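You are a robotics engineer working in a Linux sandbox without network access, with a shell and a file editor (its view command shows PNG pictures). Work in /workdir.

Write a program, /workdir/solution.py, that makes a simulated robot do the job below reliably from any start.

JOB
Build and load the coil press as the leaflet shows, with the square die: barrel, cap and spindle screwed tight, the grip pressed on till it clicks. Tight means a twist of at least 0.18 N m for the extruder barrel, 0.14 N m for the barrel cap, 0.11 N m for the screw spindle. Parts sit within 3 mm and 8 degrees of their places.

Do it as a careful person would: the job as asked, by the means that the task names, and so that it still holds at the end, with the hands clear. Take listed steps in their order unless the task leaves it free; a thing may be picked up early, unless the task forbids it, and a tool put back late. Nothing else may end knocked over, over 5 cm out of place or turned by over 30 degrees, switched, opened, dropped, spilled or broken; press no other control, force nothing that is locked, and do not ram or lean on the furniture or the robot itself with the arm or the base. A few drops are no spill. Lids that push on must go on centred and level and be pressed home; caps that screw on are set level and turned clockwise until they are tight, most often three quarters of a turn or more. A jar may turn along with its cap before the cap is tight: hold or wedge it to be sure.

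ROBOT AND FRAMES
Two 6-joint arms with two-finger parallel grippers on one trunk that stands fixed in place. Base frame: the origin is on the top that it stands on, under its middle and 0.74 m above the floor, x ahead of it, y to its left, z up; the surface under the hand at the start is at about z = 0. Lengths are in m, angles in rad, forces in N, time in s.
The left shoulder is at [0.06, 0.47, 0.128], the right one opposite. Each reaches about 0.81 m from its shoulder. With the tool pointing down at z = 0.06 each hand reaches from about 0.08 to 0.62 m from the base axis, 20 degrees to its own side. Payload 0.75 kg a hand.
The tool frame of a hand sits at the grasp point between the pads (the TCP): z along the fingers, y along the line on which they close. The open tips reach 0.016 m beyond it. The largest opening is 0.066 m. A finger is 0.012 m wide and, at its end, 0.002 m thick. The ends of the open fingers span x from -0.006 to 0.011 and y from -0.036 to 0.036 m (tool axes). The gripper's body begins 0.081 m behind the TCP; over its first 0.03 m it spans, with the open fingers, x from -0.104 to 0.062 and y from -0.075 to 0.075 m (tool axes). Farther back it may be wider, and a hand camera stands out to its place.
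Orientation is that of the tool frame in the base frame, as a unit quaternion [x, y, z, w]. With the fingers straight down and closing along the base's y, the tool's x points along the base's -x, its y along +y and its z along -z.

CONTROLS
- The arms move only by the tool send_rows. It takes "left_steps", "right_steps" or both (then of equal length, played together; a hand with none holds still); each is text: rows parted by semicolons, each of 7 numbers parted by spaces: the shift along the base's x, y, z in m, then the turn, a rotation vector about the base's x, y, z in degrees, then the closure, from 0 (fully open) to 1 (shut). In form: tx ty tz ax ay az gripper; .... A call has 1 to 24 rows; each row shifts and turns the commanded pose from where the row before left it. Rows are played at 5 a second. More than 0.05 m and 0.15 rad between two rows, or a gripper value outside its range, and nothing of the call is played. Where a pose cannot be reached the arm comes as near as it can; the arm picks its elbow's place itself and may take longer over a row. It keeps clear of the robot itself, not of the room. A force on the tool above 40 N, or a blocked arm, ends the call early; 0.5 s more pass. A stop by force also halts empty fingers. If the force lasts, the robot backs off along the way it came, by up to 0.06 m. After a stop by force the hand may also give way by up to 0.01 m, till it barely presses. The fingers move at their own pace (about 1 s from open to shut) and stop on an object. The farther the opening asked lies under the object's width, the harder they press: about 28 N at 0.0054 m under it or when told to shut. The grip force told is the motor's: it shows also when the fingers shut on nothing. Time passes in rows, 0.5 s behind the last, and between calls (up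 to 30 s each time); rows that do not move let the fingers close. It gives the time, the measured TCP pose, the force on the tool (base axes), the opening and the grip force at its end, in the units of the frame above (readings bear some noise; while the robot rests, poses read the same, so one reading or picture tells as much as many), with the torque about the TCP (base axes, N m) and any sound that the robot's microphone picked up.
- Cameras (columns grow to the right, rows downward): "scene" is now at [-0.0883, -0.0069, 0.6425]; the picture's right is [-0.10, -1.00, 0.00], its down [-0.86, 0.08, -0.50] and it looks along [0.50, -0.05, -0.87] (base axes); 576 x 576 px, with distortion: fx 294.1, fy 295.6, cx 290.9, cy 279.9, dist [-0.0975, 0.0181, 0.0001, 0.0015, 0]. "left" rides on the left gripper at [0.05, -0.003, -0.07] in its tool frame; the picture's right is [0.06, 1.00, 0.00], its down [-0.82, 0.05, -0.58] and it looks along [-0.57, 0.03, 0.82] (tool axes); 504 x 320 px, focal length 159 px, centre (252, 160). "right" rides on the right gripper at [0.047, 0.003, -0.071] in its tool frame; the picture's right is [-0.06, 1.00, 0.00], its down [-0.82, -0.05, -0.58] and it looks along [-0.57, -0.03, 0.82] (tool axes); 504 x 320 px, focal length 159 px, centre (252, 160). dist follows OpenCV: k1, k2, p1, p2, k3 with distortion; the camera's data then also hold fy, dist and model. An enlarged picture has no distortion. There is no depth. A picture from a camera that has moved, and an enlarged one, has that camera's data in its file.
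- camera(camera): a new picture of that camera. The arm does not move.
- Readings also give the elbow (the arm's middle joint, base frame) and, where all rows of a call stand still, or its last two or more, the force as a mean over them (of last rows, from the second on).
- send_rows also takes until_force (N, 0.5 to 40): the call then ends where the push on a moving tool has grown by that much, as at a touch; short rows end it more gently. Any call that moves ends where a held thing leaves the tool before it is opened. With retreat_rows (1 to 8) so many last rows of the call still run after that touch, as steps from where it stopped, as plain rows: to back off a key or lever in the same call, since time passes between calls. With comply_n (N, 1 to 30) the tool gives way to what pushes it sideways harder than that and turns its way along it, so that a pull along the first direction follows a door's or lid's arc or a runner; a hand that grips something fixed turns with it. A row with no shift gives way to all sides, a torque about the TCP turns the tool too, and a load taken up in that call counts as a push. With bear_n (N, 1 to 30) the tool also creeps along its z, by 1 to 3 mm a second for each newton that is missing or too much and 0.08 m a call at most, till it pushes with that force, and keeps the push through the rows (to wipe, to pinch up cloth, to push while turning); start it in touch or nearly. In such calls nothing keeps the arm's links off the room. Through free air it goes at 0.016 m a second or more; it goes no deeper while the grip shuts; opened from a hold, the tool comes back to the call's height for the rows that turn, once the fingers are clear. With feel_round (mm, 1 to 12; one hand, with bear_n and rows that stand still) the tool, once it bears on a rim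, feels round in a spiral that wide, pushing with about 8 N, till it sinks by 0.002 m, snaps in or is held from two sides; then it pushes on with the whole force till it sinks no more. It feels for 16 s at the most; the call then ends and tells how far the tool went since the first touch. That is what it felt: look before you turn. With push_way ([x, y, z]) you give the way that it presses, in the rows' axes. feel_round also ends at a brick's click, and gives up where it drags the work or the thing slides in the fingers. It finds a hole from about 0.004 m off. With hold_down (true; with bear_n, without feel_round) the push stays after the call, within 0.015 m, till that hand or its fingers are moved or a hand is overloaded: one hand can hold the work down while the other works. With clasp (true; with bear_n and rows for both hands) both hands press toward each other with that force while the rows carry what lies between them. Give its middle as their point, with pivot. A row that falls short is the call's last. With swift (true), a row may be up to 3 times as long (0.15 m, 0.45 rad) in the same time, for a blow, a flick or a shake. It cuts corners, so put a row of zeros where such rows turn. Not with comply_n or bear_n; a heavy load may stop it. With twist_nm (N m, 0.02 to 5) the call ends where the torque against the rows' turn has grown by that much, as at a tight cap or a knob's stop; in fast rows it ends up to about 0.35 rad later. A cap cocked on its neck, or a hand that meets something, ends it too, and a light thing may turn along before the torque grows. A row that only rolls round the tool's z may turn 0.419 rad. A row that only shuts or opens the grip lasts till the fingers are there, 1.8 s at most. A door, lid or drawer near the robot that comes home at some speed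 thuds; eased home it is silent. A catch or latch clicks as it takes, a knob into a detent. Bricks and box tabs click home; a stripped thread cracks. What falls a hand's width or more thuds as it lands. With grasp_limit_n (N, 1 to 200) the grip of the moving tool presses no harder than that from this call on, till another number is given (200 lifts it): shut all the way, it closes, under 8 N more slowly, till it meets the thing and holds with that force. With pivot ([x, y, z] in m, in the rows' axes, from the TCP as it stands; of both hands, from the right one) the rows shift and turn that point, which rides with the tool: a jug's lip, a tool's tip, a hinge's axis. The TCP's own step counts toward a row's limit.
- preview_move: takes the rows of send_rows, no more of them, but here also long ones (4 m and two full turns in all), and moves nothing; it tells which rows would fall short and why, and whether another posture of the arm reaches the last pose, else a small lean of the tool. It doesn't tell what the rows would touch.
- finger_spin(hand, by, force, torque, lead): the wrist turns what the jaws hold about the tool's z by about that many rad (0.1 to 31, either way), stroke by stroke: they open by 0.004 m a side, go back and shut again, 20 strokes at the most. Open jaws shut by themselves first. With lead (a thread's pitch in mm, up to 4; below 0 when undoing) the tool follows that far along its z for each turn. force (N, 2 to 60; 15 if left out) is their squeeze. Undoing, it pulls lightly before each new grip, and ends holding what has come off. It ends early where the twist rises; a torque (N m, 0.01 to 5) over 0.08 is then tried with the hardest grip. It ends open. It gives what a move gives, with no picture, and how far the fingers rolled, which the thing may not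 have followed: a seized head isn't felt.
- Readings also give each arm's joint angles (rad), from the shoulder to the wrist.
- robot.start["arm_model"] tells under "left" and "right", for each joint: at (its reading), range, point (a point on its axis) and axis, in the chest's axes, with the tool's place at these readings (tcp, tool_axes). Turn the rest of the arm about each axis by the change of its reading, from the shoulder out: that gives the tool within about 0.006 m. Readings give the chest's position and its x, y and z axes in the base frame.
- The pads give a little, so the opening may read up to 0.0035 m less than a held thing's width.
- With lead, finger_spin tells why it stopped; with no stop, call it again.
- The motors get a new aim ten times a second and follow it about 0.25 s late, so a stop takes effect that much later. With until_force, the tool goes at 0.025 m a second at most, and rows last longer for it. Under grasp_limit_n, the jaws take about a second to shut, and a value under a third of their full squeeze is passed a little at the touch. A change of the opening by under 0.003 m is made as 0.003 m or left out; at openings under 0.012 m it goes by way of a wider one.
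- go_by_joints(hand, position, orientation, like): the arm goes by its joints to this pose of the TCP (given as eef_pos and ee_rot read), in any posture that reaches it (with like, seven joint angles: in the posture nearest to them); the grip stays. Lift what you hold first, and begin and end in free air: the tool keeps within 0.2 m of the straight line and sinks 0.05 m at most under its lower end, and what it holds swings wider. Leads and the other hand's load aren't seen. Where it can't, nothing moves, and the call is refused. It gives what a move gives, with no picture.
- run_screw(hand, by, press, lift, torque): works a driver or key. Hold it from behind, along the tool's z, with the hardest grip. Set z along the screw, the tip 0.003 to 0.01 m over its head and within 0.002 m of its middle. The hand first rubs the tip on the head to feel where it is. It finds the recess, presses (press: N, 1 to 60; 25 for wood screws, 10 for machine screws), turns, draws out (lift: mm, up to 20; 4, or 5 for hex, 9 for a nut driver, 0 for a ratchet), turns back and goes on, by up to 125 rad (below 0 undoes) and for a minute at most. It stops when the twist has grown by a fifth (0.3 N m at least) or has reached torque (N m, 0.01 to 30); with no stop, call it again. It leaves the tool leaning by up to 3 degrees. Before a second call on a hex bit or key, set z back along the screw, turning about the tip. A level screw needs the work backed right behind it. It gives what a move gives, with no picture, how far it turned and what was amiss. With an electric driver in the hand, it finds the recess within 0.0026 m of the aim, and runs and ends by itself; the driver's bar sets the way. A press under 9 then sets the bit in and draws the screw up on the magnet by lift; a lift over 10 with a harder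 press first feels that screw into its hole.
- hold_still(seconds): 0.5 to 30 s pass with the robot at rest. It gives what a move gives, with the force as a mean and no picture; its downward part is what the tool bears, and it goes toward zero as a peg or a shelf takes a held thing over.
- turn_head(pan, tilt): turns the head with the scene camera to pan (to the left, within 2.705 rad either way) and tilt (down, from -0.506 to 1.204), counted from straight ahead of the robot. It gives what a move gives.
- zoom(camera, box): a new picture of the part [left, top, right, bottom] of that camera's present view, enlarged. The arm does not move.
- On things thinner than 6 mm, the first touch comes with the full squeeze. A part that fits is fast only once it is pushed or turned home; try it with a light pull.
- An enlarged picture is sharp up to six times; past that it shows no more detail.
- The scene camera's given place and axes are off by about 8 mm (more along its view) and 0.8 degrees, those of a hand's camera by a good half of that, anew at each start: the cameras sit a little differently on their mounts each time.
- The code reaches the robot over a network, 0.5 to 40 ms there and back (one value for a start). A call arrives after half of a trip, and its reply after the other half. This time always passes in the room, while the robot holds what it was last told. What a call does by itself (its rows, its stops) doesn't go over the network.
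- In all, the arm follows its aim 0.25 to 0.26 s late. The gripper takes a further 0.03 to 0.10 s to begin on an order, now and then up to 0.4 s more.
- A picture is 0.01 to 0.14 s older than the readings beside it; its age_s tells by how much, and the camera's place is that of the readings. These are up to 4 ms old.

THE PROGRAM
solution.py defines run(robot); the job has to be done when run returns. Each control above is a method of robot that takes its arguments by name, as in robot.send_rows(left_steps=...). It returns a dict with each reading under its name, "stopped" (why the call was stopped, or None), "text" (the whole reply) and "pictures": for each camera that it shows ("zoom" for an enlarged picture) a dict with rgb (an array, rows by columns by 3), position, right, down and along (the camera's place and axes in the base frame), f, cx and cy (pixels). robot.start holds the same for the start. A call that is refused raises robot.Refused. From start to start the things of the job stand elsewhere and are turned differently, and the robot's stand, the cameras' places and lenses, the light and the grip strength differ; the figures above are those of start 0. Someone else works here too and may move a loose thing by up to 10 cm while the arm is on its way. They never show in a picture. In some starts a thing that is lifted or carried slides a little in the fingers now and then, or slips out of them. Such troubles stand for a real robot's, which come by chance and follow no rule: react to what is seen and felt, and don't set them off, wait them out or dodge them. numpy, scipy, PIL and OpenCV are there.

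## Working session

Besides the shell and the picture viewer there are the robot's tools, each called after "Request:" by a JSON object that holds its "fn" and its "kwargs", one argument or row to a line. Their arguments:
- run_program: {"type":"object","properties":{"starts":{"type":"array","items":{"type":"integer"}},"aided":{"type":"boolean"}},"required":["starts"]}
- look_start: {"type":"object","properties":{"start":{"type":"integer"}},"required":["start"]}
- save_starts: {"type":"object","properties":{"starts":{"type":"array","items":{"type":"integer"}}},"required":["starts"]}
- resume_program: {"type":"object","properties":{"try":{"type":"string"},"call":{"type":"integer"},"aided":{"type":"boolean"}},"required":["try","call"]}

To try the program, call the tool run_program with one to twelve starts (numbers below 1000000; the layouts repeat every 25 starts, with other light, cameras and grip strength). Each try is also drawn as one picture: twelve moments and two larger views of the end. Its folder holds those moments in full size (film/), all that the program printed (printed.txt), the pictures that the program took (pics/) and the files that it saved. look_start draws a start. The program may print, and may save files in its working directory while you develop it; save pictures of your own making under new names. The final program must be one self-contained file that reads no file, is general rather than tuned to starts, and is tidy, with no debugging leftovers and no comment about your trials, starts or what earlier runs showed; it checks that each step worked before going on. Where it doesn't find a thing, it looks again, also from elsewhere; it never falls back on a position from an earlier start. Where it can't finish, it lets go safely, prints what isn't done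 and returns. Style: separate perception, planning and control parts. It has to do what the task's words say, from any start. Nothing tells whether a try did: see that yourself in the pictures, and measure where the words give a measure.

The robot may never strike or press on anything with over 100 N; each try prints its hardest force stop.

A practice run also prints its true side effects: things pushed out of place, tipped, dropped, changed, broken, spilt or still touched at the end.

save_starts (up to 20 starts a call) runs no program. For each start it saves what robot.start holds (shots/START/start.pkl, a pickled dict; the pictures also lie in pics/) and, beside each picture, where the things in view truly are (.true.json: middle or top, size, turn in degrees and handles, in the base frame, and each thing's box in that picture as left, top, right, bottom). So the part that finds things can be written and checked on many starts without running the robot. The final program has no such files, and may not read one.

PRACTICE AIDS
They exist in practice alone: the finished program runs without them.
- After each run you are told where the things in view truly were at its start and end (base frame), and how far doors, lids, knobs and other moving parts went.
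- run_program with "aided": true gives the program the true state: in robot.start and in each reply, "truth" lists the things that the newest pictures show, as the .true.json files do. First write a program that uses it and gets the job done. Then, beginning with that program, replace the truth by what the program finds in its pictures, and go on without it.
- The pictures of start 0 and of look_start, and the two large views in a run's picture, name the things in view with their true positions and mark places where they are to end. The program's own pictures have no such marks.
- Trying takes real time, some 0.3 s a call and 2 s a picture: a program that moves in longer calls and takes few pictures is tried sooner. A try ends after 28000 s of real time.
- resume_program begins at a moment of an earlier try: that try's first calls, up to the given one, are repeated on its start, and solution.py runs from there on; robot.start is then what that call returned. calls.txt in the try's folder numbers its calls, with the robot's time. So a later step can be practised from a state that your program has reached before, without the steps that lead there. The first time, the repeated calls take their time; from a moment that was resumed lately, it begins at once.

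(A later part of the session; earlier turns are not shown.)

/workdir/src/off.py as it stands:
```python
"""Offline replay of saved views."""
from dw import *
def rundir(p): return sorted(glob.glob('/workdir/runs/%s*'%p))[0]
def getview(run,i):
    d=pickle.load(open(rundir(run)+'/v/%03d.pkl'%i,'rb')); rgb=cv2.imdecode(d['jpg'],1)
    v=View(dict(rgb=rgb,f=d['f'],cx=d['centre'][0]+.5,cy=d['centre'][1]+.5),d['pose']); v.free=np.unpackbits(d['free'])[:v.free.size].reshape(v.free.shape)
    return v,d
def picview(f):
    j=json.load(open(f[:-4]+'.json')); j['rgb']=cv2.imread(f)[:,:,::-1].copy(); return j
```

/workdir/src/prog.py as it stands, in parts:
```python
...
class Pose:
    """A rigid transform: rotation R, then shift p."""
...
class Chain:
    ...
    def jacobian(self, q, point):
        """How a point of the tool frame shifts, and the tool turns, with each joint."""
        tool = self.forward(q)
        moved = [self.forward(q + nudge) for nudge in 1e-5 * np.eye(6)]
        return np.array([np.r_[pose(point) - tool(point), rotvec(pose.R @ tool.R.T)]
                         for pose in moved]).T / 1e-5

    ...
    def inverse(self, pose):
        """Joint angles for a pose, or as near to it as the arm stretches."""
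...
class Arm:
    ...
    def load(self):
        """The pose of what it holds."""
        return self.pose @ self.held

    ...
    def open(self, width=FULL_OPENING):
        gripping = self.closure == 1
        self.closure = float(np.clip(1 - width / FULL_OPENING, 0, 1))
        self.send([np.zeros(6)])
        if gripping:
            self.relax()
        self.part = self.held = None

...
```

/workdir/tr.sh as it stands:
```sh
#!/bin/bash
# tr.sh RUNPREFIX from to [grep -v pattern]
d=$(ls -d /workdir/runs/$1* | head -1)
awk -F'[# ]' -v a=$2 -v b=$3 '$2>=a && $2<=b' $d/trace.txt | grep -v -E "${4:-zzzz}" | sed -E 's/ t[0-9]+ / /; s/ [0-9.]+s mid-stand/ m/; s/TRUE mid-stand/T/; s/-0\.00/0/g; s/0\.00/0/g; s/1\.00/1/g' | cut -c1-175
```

Request:
{"fn": "run_program", "kwargs": {
  "starts": [125,126,128,133,135,140],
  "aided": true
}}

```text
start 125: the program ran to its end; ended at 2018 s after 1107 calls; force stops 0; side effects: none; picture: runs/050_start125/film.png
truly, at the start (base frame, m): extruder stand middle [0.53, -0.075, 0.046], turned 90.0 degrees; sealing ring middle [0.49, -0.345, 0.023], turned 90.0 degrees; square die middle [0.58, -0.295, 0.023], turned 90.0 degrees; terracotta clay plug middle [0.366, 0.052, 0.018], turned -136.0 degrees; white clay plug middle [0.351, 0.119, 0.016], turned 93.0 degrees; extruder piston middle [0.573, 0.119, 0.022], turned -99.0 degrees; extruder barrel middle [0.436, -0.255, 0.037], turned -52.0 degrees; barrel cap middle [0.395, -0.042, 0.023], turned 157.0 degrees; screw spindle middle [0.446, 0.288, 0.012], turned 10.0 degrees; black hand grip middle [0.549, 0.269, 0.021], turned 152.0 degrees; coil press leaflet middle [0.207, -0.02, 0.133], turned 91.0 degrees; coil press ware board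 middle [0.51, -0.075, 0.02], turned 90.0 degrees; strap die middle [0.58, -0.225, 0.023], turned 90.0 degrees; teal t-shirt middle [0.382, 0.415, 0.035], its own corners (two of the hem, then the upper outer ends) [[0.462, 0.409, 0.002], [0.383, 0.389, 0.001], [0.364, 0.513, 0.001], [0.442, 0.341, 0.003]], the middle of its top edge [0.289, 0.467, 0.002], 18% lying open; blue towel middle [0.322, -0.541, 0.019], its own corners [[0.266, -0.623, 0.001], [0.216, -0.476, 0.002], [0.312, -0.466, 0.029], [0.437, -0.581, 0.001]], 25% lying open
truly, at the end (base frame, m): extruder stand middle [0.528, -0.07, 0.046], turned 92.0 degrees; sealing ring middle [0.528, -0.07, 0.064], turned 151.0 degrees; terracotta clay plug middle [0.528, -0.07, 0.098], turned 117.0 degrees; white clay plug middle [0.529, -0.071, 0.122], turned 79.0 degrees; extruder piston middle [0.529, -0.071, 0.144], turned 92.0 degrees; extruder barrel middle [0.528, -0.07, 0.114], turned -12.0 degrees; barrel cap middle [0.528, -0.07, 0.162], turned -54.0 degrees; screw spindle middle [0.528, -0.07, 0.193], turned -118.0 degrees; black hand grip middle [0.528, -0.07, 0.227], turned -42.0 degrees; blue towel middle [0.322, -0.541, 0.019], its own corners [[0.266, -0.623, 0.001], [0.216, -0.476, 0.002], [0.312, -0.466, 0.029], [0.437, -0.581, 0.001]], 25% lying open; teal t-shirt middle [0.382, 0.415, 0.035], its own corners (two of the hem, then the upper outer ends) [[0.462, 0.409, 0.002], [0.383, 0.389, 0.001], [0.364, 0.513, 0.001], [0.442, 0.341, 0.003]], the middle of its top edge [0.289, 0.467, 0.002], 18% lying open; folded teal t-shirt middle [0.546, 0.668, 0.031], turned 91.0 degrees; folded teal t-shirt middle [0.537, 0.663, 0.01], turned 89.0 degrees; round die middle [0.581, -0.364, 0.023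], turned 90.0 degrees
#93 The sealing ring is not in its seat.
#122 The sealing ring stayed on the rim.
#138 The sealing ring stayed on the rim.
#152 The sealing ring stayed on the rim.
#171 The sealing ring is in place.
#199 The square die is in place.
#312 The extruder barrel stopped turning under a twist of 0.23 N m.
#314 The extruder barrel is in place.
#344 The terracotta clay plug is not in its seat.
#351 Trouble: the terracotta clay plug is not where it was seen.
#356 The terracotta clay plug is in place.
#392 The white clay plug is in place.
#418 The extruder piston stayed on the rim.
#427 Trouble: the extruder piston sat awry in the fingers.
#459 The extruder piston is in place.
#581 The barrel cap stopped turning under a twist of 0.34 N m.
#583 The barrel cap is in place.
#755 The screw spindle stopped turning under a twist of 0.29 N m.
#757 The screw spindle is in place.
#812 The black hand grip is not in its seat.
#844 The black hand grip is not in its seat.
#873 The black hand grip is not in its seat.
#904 The black hand grip is not in its seat.
#945 The black hand grip is not in its seat.
#976 The black hand grip is not in its seat.
#1007 The black hand grip is not in its seat.
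#1041 The black hand grip is not in its seat.
#1072 The black hand grip is not in its seat.
#1105 The black hand grip is not in its seat.
#1105 Stopped: the black hand grip could not be built in. Not built in: black hand grip.

start 126: the program ran to its end; ended at 2478 s after 1361 calls; force stops 0; side effects: none; picture: runs/050_start126/film.png
truly, at the start (base frame, m): extruder stand middle [0.53, -0.075, 0.046], turned 90.0 degrees; sealing ring middle [0.49, -0.345, 0.023], turned 90.0 degrees; square die middle [0.58, -0.295, 0.023], turned 90.0 degrees; terracotta clay plug middle [0.393, -0.024, 0.024], turned 55.0 degrees; white clay plug middle [0.508, 0.122, 0.024], turned -124.0 degrees; extruder piston middle [0.399, 0.106, 0.022], turned 153.0 degrees; extruder barrel middle [0.399, -0.265, 0.036], turned -172.0 degrees; barrel cap middle [0.667, 0.171, 0.011], turned 81.0 degrees; screw spindle middle [0.618, 0.256, 0.021], turned 129.0 degrees; black hand grip middle [0.49, 0.22, 0.022], turned -23.0 degrees; coil press leaflet middle [0.213, -0.087, 0.133], turned 90.0 degrees; folded teal t-shirt middle [0.546, 0.668, 0.031], turned 91.0 degrees; folded teal t-shirt middle [0.537, 0.663, 0.01], turned 89.0 degrees; strap die middle [0.58, -0.225, 0.023], turned 90.0 degrees; teal t-shirt middle [0.382, 0.415, 0.035], its own corners (two of the hem, then the upper outer ends) [[0.462, 0.409, 0.002], [0.383, 0.389, 0.001], [0.364, 0.513, 0.001], [0.442, 0.341, 0.003]], the middle of its top edge [0.289, 0.467, 0.002], 18% lying open; coil press ware board middle [0.51, -0.075, 0.02], turned 90.0 degrees
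truly, at the end (base frame, m): extruder stand middle [0.527, -0.072, 0.046], turned 92.0 degrees; sealing ring middle [0.527, -0.072, 0.064], turned 151.0 degrees; extruder barrel middle [0.527, -0.072, 0.114], turned 30.0 degrees; barrel cap middle [0.527, -0.072, 0.161], turned -138.0 degrees; screw spindle middle [0.527, -0.072, 0.193], turned -124.0 degrees; black hand grip middle [0.527, -0.072, 0.227], turned 142.0 degrees; blue towel middle [0.322, -0.541, 0.019], its own corners [[0.266, -0.623, 0.001], [0.216, -0.476, 0.002], [0.312, -0.466, 0.029], [0.437, -0.581, 0.001]], 25% lying open; teal t-shirt middle [0.382, 0.415, 0.035], its own corners (two of the hem, then the upper outer ends) [[0.462, 0.409, 0.002], [0.383, 0.389, 0.001], [0.364, 0.513, 0.001], [0.442, 0.341, 0.003]], the middle of its top edge [0.289, 0.467, 0.002], 18% lying open; folded teal t-shirt middle [0.546, 0.668, 0.031], turned 91.0 degrees; folded teal t-shirt middle [0.537, 0.663, 0.01], turned 89.0 degrees; round die middle [0.581, -0.365, 0.023], turned 90.0 degrees
#74 Trouble: stopped in row 18 (right hand): the held thing left the tool; the commanded pose is now the measured one.
#75 Trouble: the sealing ring slipped out of the fingers.
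#118 The sealing ring is not in its seat.
#150 The sealing ring is in place.
#176 The square die is in place.
#183 Trouble: the extruder barrel does not lie as it was seen.
#468 The extruder barrel stopped turning under a twist of 0.15 N m.
#470 The extruder barrel is in place.
#503 The terracotta clay plug is in place.
#556 The white clay plug is in place.
#608 The extruder piston is in place.
#637 Trouble: the barrel cap is not where it was seen.
#807 The barrel cap stopped turning under a twist of 0.26 N m.
#809 The barrel cap is in place.
#989 The screw spindle stopped turning under a twist of 0.20 N m.
#991 The screw spindle is in place.
#1025 Trouble: the black hand grip does not lie as it was seen.
#1058 The black hand grip stayed on the rim.
#1080 The black hand grip is not in its seat.
#1110 The black hand grip is not in its seat.
#1139 The black hand grip is not in its seat.
#1170 The black hand grip is not in its seat.
#1185 Trouble: the black hand grip slipped out of the fingers.
#1193 The black hand grip is not in its seat.
#1291 The black hand grip is not in its seat.
#1325 The black hand grip is not in its seat.
#1359 The black hand grip is not in its seat.
#1359 Stopped: the black hand grip could not be built in. Not built in: black hand grip.

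start 128: the program ran to its end; ended at 534 s after 240 calls; force stops 0; side effects: none; picture: runs/050_start128/film.png
truly, at the start (base frame, m): extruder stand middle [0.531, -0.074, 0.046], turned 88.0 degrees; sealing ring middle [0.482, -0.342, 0.023], turned 88.0 degrees; square die middle [0.574, -0.295, 0.023], turned 88.0 degrees; terracotta clay plug middle [0.598, 0.073, 0.024], turned -154.0 degrees; white clay plug middle [0.43, 0.003, 0.024], turned 11.0 degrees; extruder piston middle [0.424, 0.062, 0.022], turned 95.0 degrees; extruder barrel middle [0.374, -0.285, 0.033], turned 148.0 degrees; barrel cap middle [0.499, 0.068, 0.023], turned 78.0 degrees; screw spindle middle [0.59, 0.272, 0.017], turned 106.0 degrees; black hand grip middle [0.529, 0.195, 0.022], turned -36.0 degrees; coil press leaflet middle [0.231, -0.064, 0.133], turned 88.0 degrees; coil press ware board middle [0.511, -0.073, 0.02], turned 88.0 degrees; teal t-shirt middle [0.382, 0.415, 0.035], its own corners (two of the hem, then the upper outer ends) [[0.462, 0.409, 0.002], [0.383, 0.389, 0.001], [0.364, 0.513, 0.001], [0.442, 0.341, 0.003]], the middle of its top edge [0.289, 0.467, 0.002], 18% lying open; strap die middle [0.576, -0.225, 0.023], turned 88.0 degrees; round die middle [0.571, -0.365, 0.023], turned 88.0 degrees
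truly, at the end (base frame, m): extruder stand middle [0.531, -0.074, 0.046], turned 88.0 degrees; sealing ring middle [0.531, -0.074, 0.075], turned 104.0 degrees; square die middle [0.574, -0.295, 0.023], turned 88.0 degrees; terracotta clay plug middle [0.598, 0.073, 0.024], turned -154.0 degrees; white clay plug middle [0.43, 0.003, 0.024], turned 11.0 degrees; extruder piston middle [0.424, 0.062, 0.022], turned 95.0 degrees; extruder barrel middle [0.341, -0.353, 0.03], turned 58.0 degrees; barrel cap middle [0.499, 0.068, 0.023], turned 78.0 degrees; screw spindle middle [0.591, 0.273, 0.017], turned 67.0 degrees; black hand grip middle [0.529, 0.195, 0.022], turned -36.0 degrees; blue towel middle [0.322, -0.541, 0.019], its own corners [[0.266, -0.623, 0.001], [0.216, -0.476, 0.002], [0.312, -0.466, 0.029], [0.437, -0.581, 0.001]], 25% lying open; teal t-shirt middle [0.382, 0.415, 0.035], its own corners (two of the hem, then the upper outer ends) [[0.462, 0.409, 0.002], [0.383, 0.389, 0.001], [0.364, 0.513, 0.001], [0.442, 0.341, 0.003]], the middle of its top edge [0.289, 0.467, 0.002], 18% lying open; folded teal t-shirt middle [0.546, 0.668, 0.031], turned 91.0 degrees; folded teal t-shirt middle [0.537, 0.663, 0.01], turned 89.0 degrees; round die middle [0.571, -0.365, 0.023], turned 88.0 degrees
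#90 The sealing ring is not in its seat.
#124 The sealing ring stayed on the rim.
#141 The sealing ring stayed on the rim.
#143 Trouble: the sealing ring slipped out of the fingers.
#147 The sealing ring is not in its seat.
#162 Trouble: the sealing ring slipped out of the fingers.
#167 The sealing ring is not in its seat.
#197 The sealing ring is not in its seat.
#213 Trouble: the sealing ring slipped out of the fingers.
#217 The sealing ring is not in its seat.
#226 Trouble: no hand can take the sealing ring as it lies.
#238 Trouble: no hand can take the sealing ring as it lies.
#238 Stopped: the sealing ring could not be built in. Not built in: sealing ring, square die, extruder barrel, terracotta clay plug, white clay plug, extruder piston, barrel cap, screw spindle, black hand grip.

start 133: the program ran to its end; ended at 1348 s after 707 calls; force stops 0; side effects: none; picture: runs/050_start133/film.png
truly, at the start (base frame, m): extruder stand middle [0.17, -0.025, 0.046], turned -90.0 degrees; sealing ring middle [0.21, 0.245, 0.023], turned -90.0 degrees; square die middle [0.12, 0.195, 0.023], turned -90.0 degrees; terracotta clay plug middle [0.236, -0.213, 0.024], turned 29.0 degrees; white clay plug middle [0.13, -0.137, 0.024], turned 170.0 degrees; extruder piston middle [0.034, -0.185, 0.01], turned 180.0 degrees; extruder barrel middle [0.022, 0.281, 0.029], turned 123.0 degrees; barrel cap middle [0.33, -0.169, 0.02], turned 162.0 degrees; screw spindle middle [0.297, -0.283, 0.024], turned -8.0 degrees; black hand grip middle [0.194, -0.317, 0.022], turned -40.0 degrees; coil press leaflet middle [0.493, 0.004, 0.133], turned -88.0 degrees; coil press ware board middle [0.19, -0.025, 0.02], turned -90.0 degrees; strap die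 middle [0.12, 0.125, 0.023], turned -90.0 degrees; round die middle [0.12, 0.265, 0.023], turned -90.0 degrees; blue towel middle [0.377, 0.441, 0.019], its own corners [[0.434, 0.523, 0.001], [0.484, 0.376, 0.002], [0.388, 0.366, 0.029], [0.263, 0.481, 0.001]], 25% lying open; teal t-shirt middle [0.318, -0.515, 0.035], its own corners (two of the hem, then the upper outer ends) [[0.238, -0.509, 0.002], [0.317, -0.489, 0.001], [0.336, -0.613, 0.001], [0.258, -0.442, 0.003]], the middle of its top edge [0.411, -0.567, 0.002], 18% lying open
truly, at the end (base frame, m): extruder stand middle [0.172, -0.026, 0.046], turned -92.0 degrees; sealing ring middle [0.171, -0.026, 0.064], turned -141.0 degrees; extruder barrel middle [0.172, -0.026, 0.114], turned 137.0 degrees; barrel cap middle [0.172, -0.026, 0.162], turned 88.0 degrees; black hand grip middle [0.172, -0.026, 0.227], turned -8.0 degrees; teal t-shirt middle [0.318, -0.515, 0.035], its own corners (two of the hem, then the upper outer ends) [[0.238, -0.509, 0.002], [0.317, -0.489, 0.001], [0.336, -0.613, 0.001], [0.258, -0.442, 0.003]], the middle of its top edge [0.411, -0.567, 0.002], 18% lying open; blue towel middle [0.377, 0.441, 0.019], its own corners [[0.434, 0.523, 0.001], [0.484, 0.376, 0.002], [0.388, 0.366, 0.029], [0.263, 0.481, 0.001]], 25% lying open; folded teal t-shirt middle [0.155, -0.768, 0.031], turned -89.0 degrees; folded teal t-shirt middle [0.163, -0.763, 0.01], turned -91.0 degrees; round die middle [0.12, 0.265, 0.023], turned -90.0 degrees
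#102 The sealing ring is in place.
#146 The square die is not in its seat.
#158 Trouble: the fingers missed the square die.
#165 Trouble: the square die does not lie as it was seen.
#169 The square die is in place.
#306 The extruder barrel stopped turning under a twist of 0.32 N m.
#308 The extruder barrel is in place.
#340 The terracotta clay plug is in place.
#373 The white clay plug is in place.
#401 The extruder piston is in place.
#511 The barrel cap stopped turning under a twist of 0.30 N m.
#513 The barrel cap is in place.
#643 The screw spindle stopped turning under a twist of 0.22 N m.
#645 The screw spindle is in place.
#676 The black hand grip is not in its seat.
#704 The black hand grip is in place.
#704 The coil press is built and loaded.

start 135: the program ran to its end; ended at 784 s after 361 calls; force stops 0; side effects: none; picture: runs/050_start135/film.png
truly, at the start (base frame, m): extruder stand middle [0.479, -0.107, 0.046], turned 155.0 degrees; sealing ring middle [0.49, -0.345, 0.023], turned 90.0 degrees; square die middle [0.58, -0.295, 0.023], turned 90.0 degrees; terracotta clay plug middle [0.675, 0.029, 0.012], turned -36.0 degrees; white clay plug middle [0.417, 0.027, 0.024], turned 37.0 degrees; extruder piston middle [0.503, 0.048, 0.022], turned -107.0 degrees; extruder barrel middle [0.652, -0.33, 0.032], turned 6.0 degrees; barrel cap middle [0.408, 0.11, 0.023], turned 134.0 degrees; screw spindle middle [0.331, 0.238, 0.012], turned 159.0 degrees; black hand grip middle [0.583, 0.225, 0.022], turned -102.0 degrees; coil press leaflet middle [0.206, -0.119, 0.133], turned 102.0 degrees; coil press ware board middle [0.51, -0.075, 0.02], turned 90.0 degrees; strap die middle [0.58, -0.225, 0.023], turned 90.0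 degrees; teal t-shirt middle [0.382, 0.415, 0.035], its own corners (two of the hem, then the upper outer ends) [[0.462, 0.409, 0.002], [0.383, 0.389, 0.001], [0.364, 0.513, 0.001], [0.442, 0.341, 0.003]], the middle of its top edge [0.289, 0.467, 0.002], 18% lying open; round die middle [0.58, -0.365, 0.023], turned 90.0 degrees; blue towel middle [0.322, -0.541, 0.019], its own corners [[0.266, -0.623, 0.001], [0.216, -0.476, 0.002], [0.312, -0.466, 0.029], [0.437, -0.581, 0.001]], 25% lying open
truly, at the end (base frame, m): extruder stand middle [0.479, -0.107, 0.046], turned 155.0 degrees; sealing ring middle [0.479, -0.107, 0.064], turned 25.0 degrees; square die middle [0.479, -0.107, 0.082], turned 153.0 degrees; terracotta clay plug middle [0.675, 0.029, 0.012], turned -36.0 degrees; white clay plug middle [0.417, 0.027, 0.024], turned 37.0 degrees; extruder piston middle [0.503, 0.048, 0.022], turned -107.0 degrees; extruder barrel middle [0.479, -0.107, 0.114], turned 54.0 degrees; barrel cap middle [0.408, 0.11, 0.023], turned 134.0 degrees; screw spindle middle [0.331, 0.238, 0.012], turned 159.0 degrees; black hand grip middle [0.583, 0.225, 0.022], turned -102.0 degrees; blue towel middle [0.322, -0.541, 0.019], its own corners [[0.266, -0.623, 0.001], [0.216, -0.476, 0.002], [0.312, -0.466, 0.029], [0.437, -0.581, 0.001]], 25% lying open; teal t-shirt middle [0.382, 0.415, 0.035], its own corners (two of the hem, then the upper outer ends) [[0.462, 0.409, 0.002], [0.383, 0.389, 0.001], [0.364, 0.513, 0.001], [0.442, 0.341, 0.003]], the middle of its top edge [0.289, 0.467, 0.002], 18% lying open; folded teal t-shirt middle [0.546, 0.668, 0.031], turned 91.0 degrees; folded teal t-shirt middle [0.537, 0.663, 0.01], turned 89.0 degrees; round die middle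 [0.58, -0.365, 0.023], turned 90.0 degrees
#77 Trouble: the sealing ring sat awry in the fingers.
#113 The sealing ring is in place.
#141 The square die is in place.
#288 The extruder barrel stopped turning under a twist of 0.24 N m.
#290 The extruder barrel is in place.
#296 Trouble: no hand can take the terracotta clay plug as it lies.
#299 Trouble: no hand can take the terracotta clay plug as it lies.
#302 Trouble: no hand can take the terracotta clay plug as it lies.
#317 Trouble: no hand can take the terracotta clay plug as it lies.
#320 Trouble: no hand can take the terracotta clay plug as it lies.
#323 Trouble: no hand can take the terracotta clay plug as it lies.
#338 Trouble: no hand can take the terracotta clay plug as it lies.
#341 Trouble: no hand can take the terracotta clay plug as it lies.
#344 Trouble: no hand can take the terracotta clay plug as it lies.
#359 Trouble: no hand can take the terracotta clay plug as it lies.
#359 Stopped: the terracotta clay plug could not be built in. Not built in: terracotta clay plug, white clay plug, extruder piston, barrel cap, screw spindle, black hand grip.

start 140: the program ran to its end; ended at 1904 s after 740 calls; force stops 0; side effects: none; picture: runs/050_start140/film.png
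truly, at the start (base frame, m): extruder stand middle [0.601, 0.149, 0.045], turned -8.0 degrees; sealing ring middle [0.485, -0.344, 0.023], turned 89.0 degrees; square die middle [0.576, -0.295, 0.023], turned 89.0 degrees; terracotta clay plug middle [0.352, 0.06, 0.016], turned 85.0 degrees; white clay plug middle [0.639, 0.034, 0.024], turned 112.0 degrees; extruder piston middle [0.438, 0.0, 0.022], turned 28.0 degrees; extruder barrel middle [0.403, -0.245, 0.037], turned -139.0 degrees; barrel cap middle [0.439, 0.123, 0.023], turned 2.0 degrees; screw spindle middle [0.407, 0.18, 0.024], turned -118.0 degrees; black hand grip middle [0.572, 0.278, 0.018], turned 115.0 degrees; coil press leaflet middle [0.223, -0.082, 0.133], turned 88.0 degrees; coil press ware board middle [0.509, -0.074, 0.02], turned 89.0 degrees; strap die middle [0.577, -0.225, 0.023], turned 89.0 degrees; teal t-shirt middle [0.382, 0.415, 0.035], its own corners (two of the hem, then the upper outer ends) [[0.462, 0.409, 0.002], [0.383, 0.389, 0.001], [0.364, 0.513, 0.001], [0.442, 0.341, 0.003]], the middle of its top edge [0.289, 0.467, 0.002], 18% lying open; round die middle [0.575, -0.365, 0.023], turned 89.0 degrees; blue towel middle [0.322, -0.541, 0.019], its own corners [[0.266, -0.623, 0.001], [0.216, -0.476, 0.002], [0.312, -0.466, 0.029], [0.437, -0.581, 0.001]], 25% lying open
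truly, at the end (base frame, m): extruder stand middle [0.602, 0.149, 0.045], turned -10.0 degrees; sealing ring middle [0.603, 0.149, 0.063], turned 152.0 degrees; terracotta clay plug middle [0.602, 0.149, 0.097], turned 125.0 degrees; white clay plug middle [0.639, 0.034, 0.024], turned 112.0 degrees; extruder piston middle [0.438, 0.0, 0.022], turned 28.0 degrees; extruder barrel middle [0.603, 0.149, 0.113], turned -6.0 degrees; barrel cap middle [0.439, 0.123, 0.023], turned 2.0 degrees; screw spindle middle [0.407, 0.18, 0.024], turned -118.0 degrees; black hand grip middle [0.571, 0.278, 0.018], turned 115.0 degrees; blue towel middle [0.322, -0.541, 0.019], its own corners [[0.266, -0.623, 0.001], [0.216, -0.476, 0.002], [0.312, -0.466, 0.029], [0.437, -0.581, 0.001]], 25% lying open; teal t-shirt middle [0.382, 0.415, 0.035], its own corners (two of the hem, then the upper outer ends) [[0.462, 0.409, 0.002], [0.383, 0.389, 0.001], [0.364, 0.513, 0.001], [0.442, 0.341, 0.003]], the middle of its top edge [0.289, 0.467, 0.002], 18% lying open; folded teal t-shirt middle [0.546, 0.668, 0.031], turned 91.0 degrees; folded teal t-shirt middle [0.537, 0.663, 0.01], turned 89.0 degrees; round die middle [0.575, -0.365, 0.023], turned 89.0 degrees
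#99 Trouble: the fingers missed the sealing ring.
#105 Trouble: the sealing ring is not where it was seen.
#169 The sealing ring is in place.
#185 Trouble: stopped in row 11 (right hand): the held thing left the tool; the commanded pose is now the measured one.
#186 Trouble: the square die slipped out of the fingers.
#250 The square die is not in its seat.
#278 The square die is not in its seat.
#296 Trouble: stopped in row 9 (left hand): the held thing left the tool; the commanded pose is now the measured one.
#297 Trouble: the square die slipped out of the fingers.
#302 The square die is in place.
#469 The extruder barrel stopped turning under a twist of 0.21 N m.
#471 The extruder barrel is in place.
#523 The terracotta clay plug stayed on the rim.
#536 The terracotta clay plug stayed on the rim.
#551 The terracotta clay plug stayed on the rim.
#568 The terracotta clay plug stayed on the rim.
#588 The terracotta clay plug is in place.
#597 Trouble: no hand can take the white clay plug as it lies.
#609 Trouble: no hand can take the white clay plug as it lies.
#621 Trouble: no hand can take the white clay plug as it lies.
#644 Trouble: no hand can take the white clay plug as it lies.
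#656 Trouble: no hand can take the white clay plug as it lies.
#668 Trouble: no hand can take the white clay plug as it lies.
#691 Trouble: no hand can take the white clay plug as it lies.
#703 Trouble: no hand can take the white clay plug as it lies.
#715 Trouble: no hand can take the white clay plug as it lies.
#738 Trouble: no hand can take the white clay plug as it lies.
#738 Stopped: the white clay plug could not be built in. Not built in: white clay plug, extruder piston, barrel cap, screw spindle, black hand grip.
```

```bash
cd /workdir; for r in 125 128; do echo == $r; ./tr.sh 050_start$r 60 125 "place |deliv|ferry|checkp" | cut -c1-150; done
```

```text
== 125
#60  c13 r stand [526.7 -69.4 13.8](0 0 1) e0.77 c0.73 s0.58 d [0.6 0.2 0.4] 0.4s
#64  c14 r stand [526.5 -71.0 13.3](0 0.01 1) e0.73 c0.57 s0.47 d [0.6 -0.9 -0.1] 0.4s
#64 by stand True
#64 calibrated right [-0.11 -0.41 -0.01  2.18  0.4  -0.56] [-7.7 -6.3 -1.5]
#64 ===== sealing ring wall 155
#68  c15 r sealing ring [479.4 -346.3 21.1](-0.01 0 1) e0.84 c1 s0.82 d [3.5 1.1 1.6] m [-38.6 -270.1 11.6] T [-40.0 -270.0 11.0] y90 t0
#68 PICK r sealing ring cost 0.6 lean 32 tool [ 0.51 -0.14 -0.85] -> [518.0 -76.3 80.0](0 0 1)
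#71  c16 r sealing ring [479.6 -346.2 20.6](0 0 1) e0.86 c1 s0.85 d [0.2 0.1 -0.5] m [-38.4 -269.9 11.1] T [-40.0 -270.0 11.0] y90 t0
#74 shut 20 op 3.5 F 17
#76  c17 r sealing ring [479.2 -345.3 60.7](0.01 0 1) e0.81 c1 s0.64 d [0.2 -0.9 0.1] m [-38.7 -269.0 51.2] T [-40.0 -269.0 51.0] y90 t1
#76 held [7.5 -24.7 18.6](-0.53 0 -0.85) op 035
#76 picked held [7.5 -24.7 18.6](-0.53 0 -0.85) op 035
#78  c18 r stand [517.4 -76.4 12.2](0 0 1) e0.75 c1 s0.70 d [-0.5 -0.0 0.2] 0.2s
#80  c19 r sealing ring [516.7 -79.2 99.9](0 0.01 1) e0.82 c1 s0.65 d [-0.1 -0.1 -0.1] m [-0.9 -3.0 90.2] T [-1.0 -3.0 90.0] y145 t0
#80 held [7.7 -24.7 18.6](-0.53 0 -0.85) op 035
#80 HOOK r lean 32 ahead [-0.65  0.76  0.  ] [0.0 0.0]
#81     foot [1.2 -2.8 76.7] aim [2.9 -3.4 80.0] tilt 0.32 F [-6 -4  2]
#82     foot [3.1 -3.0 76.9] aim [2.9 -3.4 77.1] tilt 0.32 F [1 1 5]
#83     foot [4.9 -3.4 70.0] aim [2.9 -3.4 68.0] tilt 0.32 F [2 1 6]
#84     foot [0.6 0.8 67.4] aim [-4.6 5.3 68.0] tilt 0.31 F [17  9 -1]
#85     foot [-0.3 1.3 61.9] aim [-2.6 3.0 66.0] tilt 0.16 F [16 11  0]
#86     foot [-1.0 0.2 62.0] aim [-1.6 1.9 65.0] tilt 0.06 F [15 13 -1]
#86 led in [-1.0 0.2 62.0] tilt 0.06 F [15. 13. -1.] op 3.5
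#87  c20 r sealing ring [516.3 -75.9 73.6](0.08 -0.06 1) e0.76 c1 s0.61 d [-0.2 0.1 -0.6] m [-1.1 0.2 63.8] T [-1.0 0.0 64.0] y146 t5
#87   on press [0.3 1.3 61.4](-0.06 -0.08 1) yaw -33
#93  c21 r sealing ring [517.8 -76.2 73.9](0.31 -0.14 0.94) e0.87 c1 s0.90 d [1.0 -0.3 11.5] m [1.0 -0.3 64.0] T [0.0 -1.0 63.0] y143 t20
#93   on press [-0.0 -0.2 61.7](-0.13 -0.32 0.94) yaw -1
#93 >> The sealing ring is not in its seat.
#96  c22 r sealing ring [517.7 -76.4 74.5](0.32 -0.14 0.94) e0.77 c0.75 s0.63 d [-0.1 -0.2 0.6] m [0.9 -0.6 64.6] T [0.0 -1.0 63.0] y143 t20
#96 PICK r sealing ring cost 1.7 lean 32 tool [-0.02  0.58 -0.81] -> [517.6 -76.2 80.2](0 0 1)
#100  c23 r sealing ring [517.6 -76.6 73.6](0.32 -0.13 0.94) e0.73 c1 s0.73 d [-0.1 -0.2 -1.0] m [0.8 -0.7 63.7] T [0.0 -1.0 63.0] y143 t20
#108 shut 20 op 3.5 F 28
#110  c24 r sealing ring [515.3 -77.9 106.6](0.40 -0.03 0.92) e0.44 c1 s0.39 d [-0.9 -1.1 0.8] m [-1.2 -1.8 96.6] T [0.0 -2.0 95.0] y139 t25
#111  c25 r sealing ring [515.2 -77.4 104.8](0.42 0.01 0.91) e0.90 c1 s0.72 d [-3.7 -4.6 -2.2] m [-1.3 -1.2 94.8] T [0.0 -2.0 95.0] y139 t25
#111 held [10.7 -24.6 20.1](-0.66 -0.03 -0.75) op 035
#111 picked held [10.7 -24.6 20.1](-0.66 -0.03 -0.75) op 035
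#113  c26 r stand [516.5 -76.5 11.8](0 0 1) e0.80 c1 s0.81 d [-0.9 -0.4 -0.4] 0.3s
#115  c27 r sealing ring [515.4 -75.5 104.7](0 -0.01 1) e0.81 c1 s0.69 d [-0.6 -0.2 -0.1] m [-1.4 1.1 95.4] T [-1.0 1.0 95.0] y100 t1
#115 held [11.2 -24.5 19.7](-0.66 -0.02 -0.75) op 035
#115 HOOK r lean 41 ahead [-0.36  0.93  0.  ] [0.0 0.0]
#116     foot [1.5 -4.3 71.7] aim [1.6 -4.2 80.0] tilt 0.32 F [14 15 -2]
#117     foot [1.6 -4.5 76.7] aim [1.6 -4.2 76.9] tilt 0.32 F [13 15 -3]
#118     foot [1.8 -4.9 73.2] aim [1.6 -4.2 68.0] tilt 0.32 F [4 2 4]
#119     foot [-2.2 5.9 76.9] aim [-2.5 6.5 68.0] tilt 0.32 F [-11 -14   0]
#120     foot [-0.5 3.2 75.5] aim [-1.4 3.7 66.0] tilt 0.16 F [-12 -15  -1]
#121     foot [-0.4 0.5 71.1] aim [-0.9 2.3 65.0] tilt 0.06 F [-10 -14  -1]
#121 led in [-0.4 0.5 71.1] tilt 0.06 F [-10. -14.  -1.] op 3.5
#122  c28 r sealing ring [516.0 -76.3 83.0](0.02 -0.05 1) e0.81 c1 s0.68 d [-0.4 -0.2 0.2] m [-0.8 0.1 73.7] T [0.0 0.0 73.0] y99 t3
#122   on press [0.3 0.8 71.2](-0.05 -0.02 1) yaw -128
#122 >> The sealing ring stayed on the rim.
#124  c29 r sealing ring [516.5 -76.2 107.8](0.01 -0.05 1) e0.81 c1 s0.70 d [-0.3 -0.2 0.1] m [-0.3 0.3 98.4] T [0.0 -1.0 99.0] y99 t3
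#124 held [11.5 -24.6 19.4](-0.66 -0.02 -0.75) op 035
== 128
#62  c13 r stand [533.8 -73.7 11.7](0.01 -0.01 1) e0.74 c0.71 s0.52 d [-0.8 1.1 0.3] 0.3s
#62 by stand True
#62 calibrated right [-0.74 -0.27  0.55  1.35 -1.15 -4.58] [1.7 0.8 0.4]
#62 ===== sealing ring wall 164
#65  c14 r sealing ring [485.0 -342.7 20.0](0 0.01 1) e0.89 c0.99 s0.87 d [-4.7 1.6 0.1] m [-51.6 -268.6 10.4] T [-49.0 -268.0 11.0] y88 t0
#65 PICK r sealing ring cost 0.7 lean 32 tool [ 0.27  0.46 -0.85] -> [536.6 -74.1 80.0](0 0 1)
#68  c15 r sealing ring [485.4 -343.3 19.5](0 0.01 1) e0.91 c1 s0.90 d [0.4 -0.6 -0.5] m [-51.2 -269.2 10.0] T [-49.0 -268.0 11.0] y88 t0
#72 shut 20 op 4.5 F 20
#74  c16 r sealing ring [486.0 -345.2 63.4](0.02 -0.01 1) e0.83 c1 s0.67 d [0.2 -1.9 0.8] m [-50.5 -271.1 53.8] T [-48.0 -270.0 54.0] y92 t2
#74 held [8.7 25.6 17.4](-0.53 -0.03 -0.85) op 045
#74 picked held [8.7 25.6 17.4](-0.53 -0.03 -0.85) op 045
#76  c17 r stand [535.3 -74.6 11.8](0.01 0 1) e0.72 c1 s0.56 d [-1.1 -0.3 -0.2] 0.2s
#78  c18 r sealing ring [534.3 -75.7 97.9](0.01 0.01 1) e0.82 c1 s0.67 d [-0.1 -0.1 -0.1] m [-1.5 -1.3 88.5] T [-1.0 -1.0 89.0] y72 t0
#78 held [8.9 25.6 17.3](-0.53 -0.03 -0.85) op 045
#78 HOOK r lean 32 ahead [ 0.69 -0.73  0.  ] [0.0 0.0]
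#79     foot [-3.0 3.1 79.4] aim [-3.1 3.3 80.0] tilt 0.31 F [1 0 3]
#80     foot [-2.2 3.1 68.0] aim [-3.1 3.3 68.0] tilt 0.32 F [3 2 6]
#81     foot [0.9 0.8 69.5] aim [4.8 -5.1 68.0] tilt 0.31 F [ 9 14  0]
#82     foot [1.1 -0.3 64.8] aim [2.7 -2.9 66.0] tilt 0.16 F [12 14  1]
#83     foot [-0.1 -1.4 63.9] aim [1.7 -1.8 65.0] tilt 0.07 F [ 1  3 -2]
#83 led in [-0.1 -1.4 63.9] tilt 0.07 F [ 1.  3. -2.] op 4.5
#84  c19 r sealing ring [535.5 -75.7 75.9](-0.02 0.06 1) e0.76 c1 s0.65 d [-0.1 0.0 0.3] m [-0.3 -1.2 66.6] T [0.0 0.0 66.0] y72 t3
#84   on press [-1.4 0.2 64.1](0.06 0.02 1) yaw -108
#90  c20 r sealing ring [535.7 -73.1 74.7](-0.11 0.35 0.93) e0.80 c1 s0.81 d [-0.3 2.1 12.8] m [-0.3 2.1 65.2] T [-1.0 2.0 64.0] y69 t22
#90   on press [1.2 0.1 62.9](0.35 0.12 0.93) yaw -1
#90 >> The sealing ring is not in its seat.
#93  c21 r sealing ring [535.8 -73.3 75.0](-0.11 0.35 0.93) e0.73 c0.90 s0.65 d [0.1 -0.2 0.3] m [-0.3 1.9 65.5] T [-1.0 2.0 64.0] y69 t22
#93 PICK r sealing ring cost 1.3 lean 40 tool [ 0.53  0.17 -0.83] -> [535.8 -74.4 79.8](0 0 1)
#97  c22 r sealing ring [535.2 -74.2 73.7](-0.10 0.36 0.93) e0.66 c1 s0.69 d [-0.5 -0.8 -1.4] m [-0.8 1.1 64.1] T [-1.0 2.0 64.0] y69 t22
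#106 shut 20 op 4.2 F 20
#108  c23 r sealing ring [534.0 -74.3 105.7](-0.05 0.40 0.92) e0.85 c1 s0.74 d [0.3 -0.1 -0.1] m [-1.9 1.0 96.2] T [-2.0 2.0 96.0] y68 t24
#108 held [9.7 25.5 19.8](-0.68 -0.01 -0.73) op 042
#108 picked held [9.7 25.5 19.8](-0.68 -0.01 -0.73) op 042
#110  c24 r stand [535.5 -75.2 11.6](0.01 0 1) e0.73 c1 s0.70 d [-0.1 -0.7 -0.2] 0.3s
#112  c25 r sealing ring [532.0 -78.4 99.4](0 0 1) e0.84 c1 s0.73 d [-0.5 -0.6 -0.0] m [-3.9 -3.5 90.3] T [-4.0 -3.0 90.0] y84 t0
#112 held [10.3 25.7 19.3](-0.68 -0.01 -0.73) op 042
#112 HOOK r lean 43 ahead [ 0.84 -0.54  0.  ] [0.0 0.0]
#113     foot [-3.3 5.3 74.0] aim [-3.8 2.4 80.0] tilt 0.32 F [13  9 -2]
#114     foot [-4.5 4.2 77.7] aim [-3.8 2.5 76.9] tilt 0.32 F [15 12 -1]
#115     foot [-3.1 1.9 77.1] aim [-3.8 2.5 77.1] tilt 0.33 F [16 12  0]
#116     foot [-3.0 1.8 77.2] aim [-3.8 2.5 76.8] tilt 0.33 F [15 12  0]
#117     foot [-4.6 2.3 76.8] aim [-3.8 2.4 77.1] tilt 0.32 F [ 6  5 -5]
#118     foot [-3.6 1.5 77.4] aim [-3.8 2.4 77.3] tilt 0.33 F [ 8  6 -2]
#119     foot [-3.3 3.6 78.9] aim [-3.8 2.4 77.8] tilt 0.32 F [12  8 -2]
#120     foot [-4.7 3.8 72.9] aim [-3.8 2.4 68.0] tilt 0.32 F [2 3 5]
#121     foot [1.7 0.4 71.0] aim [5.9 -3.8 68.0] tilt 0.32 F [-15  -9  -2]
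#122     foot [3.1 -1.0 71.7] aim [3.4 -2.1 66.0] tilt 0.17 F [-16 -10  -1]
#123     foot [0.5 -1.7 67.5] aim [2.1 -1.3 65.0] tilt 0.07 F [-12  -7   1]
#123 led in [0.5 -1.7 67.5] tilt 0.07 F [-12.  -7.   1.] op 4.2
#124  c26 r sealing ring [535.7 -77.0 80.6](0 -0.01 1) e0.83 c1 s0.71 d [-0.6 -0.5 1.6] m [-0.2 -2.1 71.5] T [0.0 -2.0 71.0] y85 t1
#124   on press [-2.1 0.1 69.0](-0.01 0 1) yaw -75
#124 >> The sealing ring stayed on the rim.
```

```bash
cd /workdir; cat > exp/n2.py <<'E'
import sys; sys.path.insert(0,'/workdir/src')
from off import *
def data(run,hand,upto=10**9):
    d=rundir(run); w=pickle.load(open(d+'/ck_setup.pkl','rb')); L=pickle.load(open(d+'/log.pkl','rb'))[1]
    arm=[a for a in w.arms if a.hand==hand][0]; ch=arm.chain; ch.shoulder=ch.shoulder-arm.shift
    P=lambda r: Pose(Rotation.from_quat(r[hand+'_ee_rot']).as_matrix(),r[hand+'_eef_pos'])
    cmd=None; out=[]; last=None; clo=0; lastq=None
    for n,(c,k,r) in enumerate(L[:upto]):
        if hand+'_eef_pos' not in r: continue
        q=ch.inverse(P(r))
        if cmd is None: cmd=P(r); lastq=q
        s=k.get(hand+'_steps')
        if s:
            rows=np.array([[float(v) for v in x.split()] for x in s.split(';')]); cq=[ch.inverse(cmd)]
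            for x in rows: cmd=Pose(rot(np.radians(x[3:6]))@cmd.R,cmd.p+x[:3]); cq.append(ch.inverse(cmd))
            reset=bool(r['stopped']) or 'bear_n' in k or (clo==1 and rows[-1,6]<1); clo=rows[-1,6]
            J=ch.jacobian(q,np.zeros(3)); tau=-J.T@np.r_[r[hand+'_wrist_force'],r[hand+'_moment']]
            out.append(dict(n=n+1,q=q,dq=q-lastq,lag=ch.inverse(cmd)-q,tau=tau,reset=reset,cq=np.array(cq),rows=len(rows),clo=clo,ch=ch))
            if reset: cmd=P(r)
        lastq=q
    return out
if __name__=='__main__':
    np.set_printoptions(linewidth=200,precision=1,suppress=True)
    D=data(sys.argv[1],sys.argv[2])
    for x in D:
        if int(sys.argv[3])<=x['n']<=int(sys.argv[4]):
            print(x['n'],'R' if x['reset'] else ' ','dq',' '.join('%5.0f'%v for v in np.clip(x['dq']*1e3,-999,999)),'| lag',' '.join('%5.1f'%v for v in x['lag']*1e3),'| tau/k',' '.join('%5.1f'%v for v in x['tau']/STIFFNESS*1e3))
E
python exp/n2.py 050_start125 right 40 123
```

```text
41   dq   892   824  -477   555  -623   999 | lag  -1.8  12.0 -19.0  23.2   2.7 -14.2 | tau/k -17.3  -4.4 -19.8  10.0 -91.2   6.7
42   dq    33    28   -18    18   -23    50 | lag  -2.9  11.4 -16.0  25.8   2.7 -18.5 | tau/k -31.0  -2.8 -20.4   8.6 -100.6   6.7
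44   dq   108   -79   131  -238  -156  -999 | lag  10.8 -34.8  -2.0 -28.1  -6.2  16.4 | tau/k  40.1   0.2  23.5  -2.5 100.9  -6.6
45   dq   142  -116   169  -315  -208  -999 | lag   2.1 -45.7  37.0  -3.9 -61.1   0.7 | tau/k   5.8  -4.0  16.4   1.0  72.7   1.1
46   dq    20   -21    35   -46   -40  -323 | lag   0.8 -42.0  30.7   6.3 -57.3 -10.1 | tau/k   9.1  -1.3  20.7   2.3  77.4   3.1
48   dq  -279   132  -116   810   230   999 | lag   3.5   3.6 -13.1 -19.5  -9.5  21.2 | tau/k -62.7  -2.6 -20.7   9.6 -81.2   8.8
49   dq   -54    27   -25   155    45   290 | lag   0.9   7.1 -18.2 -18.7   0.2  18.0 | tau/k -43.9   1.2 -11.6   7.4 -58.3   9.6
51   dq   539    76  -266  -999   163    80 | lag   8.9   6.8   0.2 -36.5 -14.4  30.2 | tau/k  38.3  -2.2 -16.2  -5.0 -85.5  -2.9
52   dq     0     1    -2     0    -2    -2 | lag   8.5   5.8   2.2 -36.5 -12.8  32.6 | tau/k  34.7   0.6 -10.7  -1.8 -65.9  -2.4
54   dq   118  -198   391  -395  -125   999 | lag  -2.1 -32.9  -0.8  12.4  -6.4  -7.2 | tau/k -47.5  -5.3  16.8   9.0  82.5  -5.3
55   dq    14   -26    48   -50   -17   323 | lag  -2.4 -35.2   3.2  12.5 -13.0  -7.2 | tau/k -65.5  -4.5  17.0   9.0  81.4   0.8
57   dq  -170   198  -433   469   133  -999 | lag  -5.3  10.9 -22.4   8.4  14.4 -11.8 | tau/k  36.5  -7.5 -25.8  -9.4 -106.3   0.5
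59   dq  -209  -204   404   524  -432   999 | lag -14.0 -39.0  19.9  51.3 -33.5 -49.2 | tau/k   6.0  -0.7  20.6   2.4  74.6   9.2
61   dq    17     3   -36     0    33  -999 | lag   0.9  13.0 -23.9   2.5  15.0 -15.8 | tau/k  -0.6  -1.9 -16.8  -2.0 -65.3  -9.4
62   dq    35    13   -35   -53    23  -999 | lag   9.2  -4.6  12.4 -41.5 -37.3  35.9 | tau/k   4.8  -5.8 -21.6  -0.3 -71.3   1.5
63   dq     5    -0    -0    -8    -3  -309 | lag   7.0  -6.3  17.5 -33.3 -45.4  26.9 | tau/k   7.5  -1.2 -14.0   0.3 -56.5   1.2
65   dq     0     1    -1    -0     1     0 | lag   6.9  -6.9  18.7 -33.2 -46.1  26.8 | tau/k  16.6  -0.5 -12.1   1.7 -50.0   2.1
66   dq  -433    37   -46    40   579   999 | lag   1.2  16.7 -20.4 -13.1   2.8  12.9 | tau/k   3.5  -6.3 -23.5  -0.2 -81.4   2.5
67   dq   -16     1     1     2    14    54 | lag   1.1  18.5 -24.3 -12.6   9.9  12.9 | tau/k  -2.1  -7.0 -24.5  -2.4 -83.4   2.5
69   dq    -4     4    -5     4     0     1 | lag   4.8  14.5 -19.3 -16.6   9.6  11.7 | tau/k  -3.3   3.4   0.3   0.2 -18.1   6.2
70   dq   209  -171   469  -597  -611   999 | lag   4.6 -19.8  -6.9  -5.7   6.9   6.2 | tau/k -22.5  -3.0  17.3   4.7  61.9  -6.9
72   dq     5    57    52  -114  -106   129 | lag   1.7  22.7 -14.4   5.8  15.8   0.6 | tau/k   4.4   9.0  10.1   5.1   3.9  -4.2
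73   dq    -3    17     0    -5     0    17 | lag  -4.8  18.6 -12.0  11.5   8.0  -9.9 | tau/k  -1.2  10.3   9.1   4.1   2.7  -5.2
74   dq    -2     1     1    -1    -2    -0 | lag  -2.8  18.0 -12.7  12.4  10.1  -9.5 | tau/k  -3.9   5.6   3.9   2.4  -4.5   2.2
75   dq    -0   -75   -53   123   102  -148 | lag   3.7 -18.5 -20.7  -5.9  12.6   4.6 | tau/k   0.8 -14.5 -11.8  -5.7  -0.8   4.6
77   dq   183   337  -758   612   179  -999 | lag   6.7   6.2 -16.7 -23.9   6.1  19.8 | tau/k   0.3  -9.9 -27.7   0.5 -103.4   3.8
79   dq    70    14    56   -61   -54   110 | lag   6.4  12.8 -11.7 -17.7   5.8  15.8 | tau/k   9.8  14.1  12.8   1.9  20.6  -1.5
81   dq  -126    20     8   472    14  -266 | lag  -0.4   8.8 -15.7 -15.7  10.2   7.0 | tau/k -19.0   4.2  -3.6  -0.7 -22.6   2.3
82   dq    -3     1     1     7    -7    -9 | lag   0.8   8.1 -16.7 -23.2   7.1  11.3 | tau/k  -8.6   9.6   7.9  -3.1   6.2   5.4
83   dq    -0    10     5    -2   -15    -7 | lag   4.8   5.7  -3.8 -17.0   0.4   6.6 | tau/k   5.5  11.7  10.3  -2.9  13.2   3.2
84   dq    15    -1     8   -18   -13    19 | lag  12.3 -28.0  -6.3 -16.5   2.1  19.9 | tau/k  63.1  -1.3  16.9   2.4  79.5   2.4
85   dq    58     0     6  -216   -35   122 | lag   9.0 -32.2  -9.1 -27.9   6.8  20.2 | tau/k  29.5   0.1  18.9   0.9  79.0   1.1
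86   dq    36    -2     3  -145    -3    79 | lag   6.5 -25.2  -7.9 -24.4   6.7  20.8 | tau/k   6.3   0.1  19.2   0.1  80.8   0.9
88 R dq    11    -1     2     8    -2     2 | lag  -4.2 -24.0  -9.5 -32.2   9.1  19.0 | tau/k -37.2  -2.1  16.5  -4.3  72.2   4.9
89   dq   -11   -66   -74   -14   118     5 | lag   7.9 -20.9   5.9   5.9  -6.8   6.1 | tau/k   5.0 -17.3 -14.2  -0.0 -20.8  -3.9
90   dq     0    -1    -2    -1     0    -0 | lag   7.8 -20.4   7.8   6.6  -6.9   6.4 | tau/k  -5.4 -14.9  -5.0   0.3  12.6   4.5
91   dq   -26  -159   287   -49  -136   999 | lag  -5.3 -38.9  83.3  55.8 -114.7 -33.9 | tau/k   1.6  -1.3  21.9   1.7  87.1   4.5
92   dq   -14   -54    92    -2   -39   619 | lag   5.1 -38.6  95.5  13.3 -142.5   2.1 | tau/k  -5.2  -0.9  21.5  -0.4  82.5  -0.3
94   dq    -0    -1     1     0    -0    -0 | lag   5.2 -37.6  94.3  13.3 -142.4   2.2 | tau/k -10.4  -1.2  19.2  -1.5  74.2  -3.5
95   dq    -5    18   -19    17   -25    -7 | lag   1.3   7.1  72.2  29.2 -140.5 -23.7 | tau/k  -9.9  -4.7 -21.8  -1.5 -83.6  -0.6
97   dq    -2     2    -3     2    -5    -4 | lag   3.1   5.4  74.9  27.4 -135.2 -19.6 | tau/k   0.8   1.0  -9.0  -0.3 -38.3   0.5
98   dq   -92   282  -462   407   421  -999 | lag  -1.1  24.3  14.1  34.9 -14.1 -40.5 | tau/k -45.6  -7.3 -24.5   3.7 -107.0  -0.7
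99   dq   -32    89  -145   135   131  -746 | lag   9.0  23.2   6.3  -1.4  -5.3 -18.5 | tau/k -68.9  -8.0 -26.0   5.3 -128.7  -0.6
101   dq    -1    18    93    26   -84   -71 | lag  10.2  31.4   1.2  -8.3  -2.3  -9.3 | tau/k  -2.8  14.5  12.0  -8.1  12.2  -0.2
102   dq    -1     3     4    -1    -1    -4 | lag  10.7  28.9   2.1  -6.3  -7.5  -9.0 | tau/k -12.4  11.1   4.5  -5.3 -17.5   0.7
103   dq    -3     4     0     9    -1    -8 | lag  10.3  25.0   2.2  -3.2  -9.7  -7.7 | tau/k -15.6   4.3  -1.8  -1.4 -29.3  -2.4
104   dq    -5    -0     6    23    -2   -12 | lag   9.3  25.1  -3.7  -2.8  -1.2  -8.7 | tau/k  -9.1   6.2   4.6  -3.8   4.8   0.3
105   dq    -0    -1    -0     5    -0    -3 | lag   9.6  25.2 -17.8  -7.7   3.2  -6.5 | tau/k -37.5  -0.8  -6.6  -0.1 -43.0   3.7
106   dq     1     0   -11   -16     4     9 | lag  15.6  24.7 -14.8 -11.2   3.4  -1.8 | tau/k -31.5  -8.4 -23.6   9.3 -102.5   0.6
107   dq     4     2    -3    -6     3     6 | lag  16.4  23.2 -13.2 -14.0   2.9   0.9 | tau/k   5.9  -3.7  -8.4   4.8 -31.5  -5.1
108   dq     2    -0    -4    -9     2    -2 | lag  14.5  23.2  -9.2  -4.7   0.6   2.7 | tau/k  -4.3   1.1  -0.4  -0.3 -10.6   9.6
109   dq     2   -10   -92   -27    93    83 | lag  15.4 -25.5   8.1  -8.9  -6.8  -2.1 | tau/k  -1.3 -16.0 -10.8   8.7  -1.9   2.4
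112   dq   249  -335   559  -999  -554   999 | lag   6.8 -16.6  19.6  22.7 -22.1   1.5 | tau/k -23.3  -3.4  18.9   4.2  75.1  -1.5
114   dq    36   160  -177     1    16    33 | lag   4.8  26.8  -3.5  22.3 -12.0  -2.0 | tau/k  45.1  -6.6 -25.0  -5.1 -90.1   1.5
116   dq  -116   -51   156   461  -263  -255 | lag   1.0 -18.0  15.9  43.4 -18.6 -39.4 | tau/k -18.4  -5.7  17.0  -1.3  62.2  -3.4
117   dq    -0    -9     2    -1     0     2 | lag   1.4 -18.2  15.0  43.9 -19.0 -42.2 | tau/k -33.4  -6.2  15.5  -1.5  58.6   2.6
118   dq     4     1    17   -38   -27    34 | lag   3.7  25.9  11.3  60.3 -20.7 -54.1 | tau/k  17.0   9.4  12.2   0.5  25.4  -7.3
119   dq    23     7   -21   -44     8    57 | lag   2.9  31.9  -5.7  64.2 -12.6 -58.3 | tau/k  35.9   0.4 -18.1   0.7 -60.4  -4.4
120   dq    45    34   -64  -251   117   145 | lag   4.8  29.0   0.0  33.4 -20.9 -20.9 | tau/k  46.4  -2.6 -21.2  -1.8 -74.8  -4.1
121   dq    25    27   -32  -107    71    42 | lag   7.9  30.3  -3.3  19.1 -13.7  -1.2 | tau/k  46.3  -2.8 -18.6  -2.8 -67.5  -4.0
123   dq     2   -24   -44    31    63   -50 | lag   4.7 -23.4   3.6  29.2 -13.3  -9.9 | tau/k  -3.2 -19.6 -14.2  -5.8 -13.5  -0.0
```

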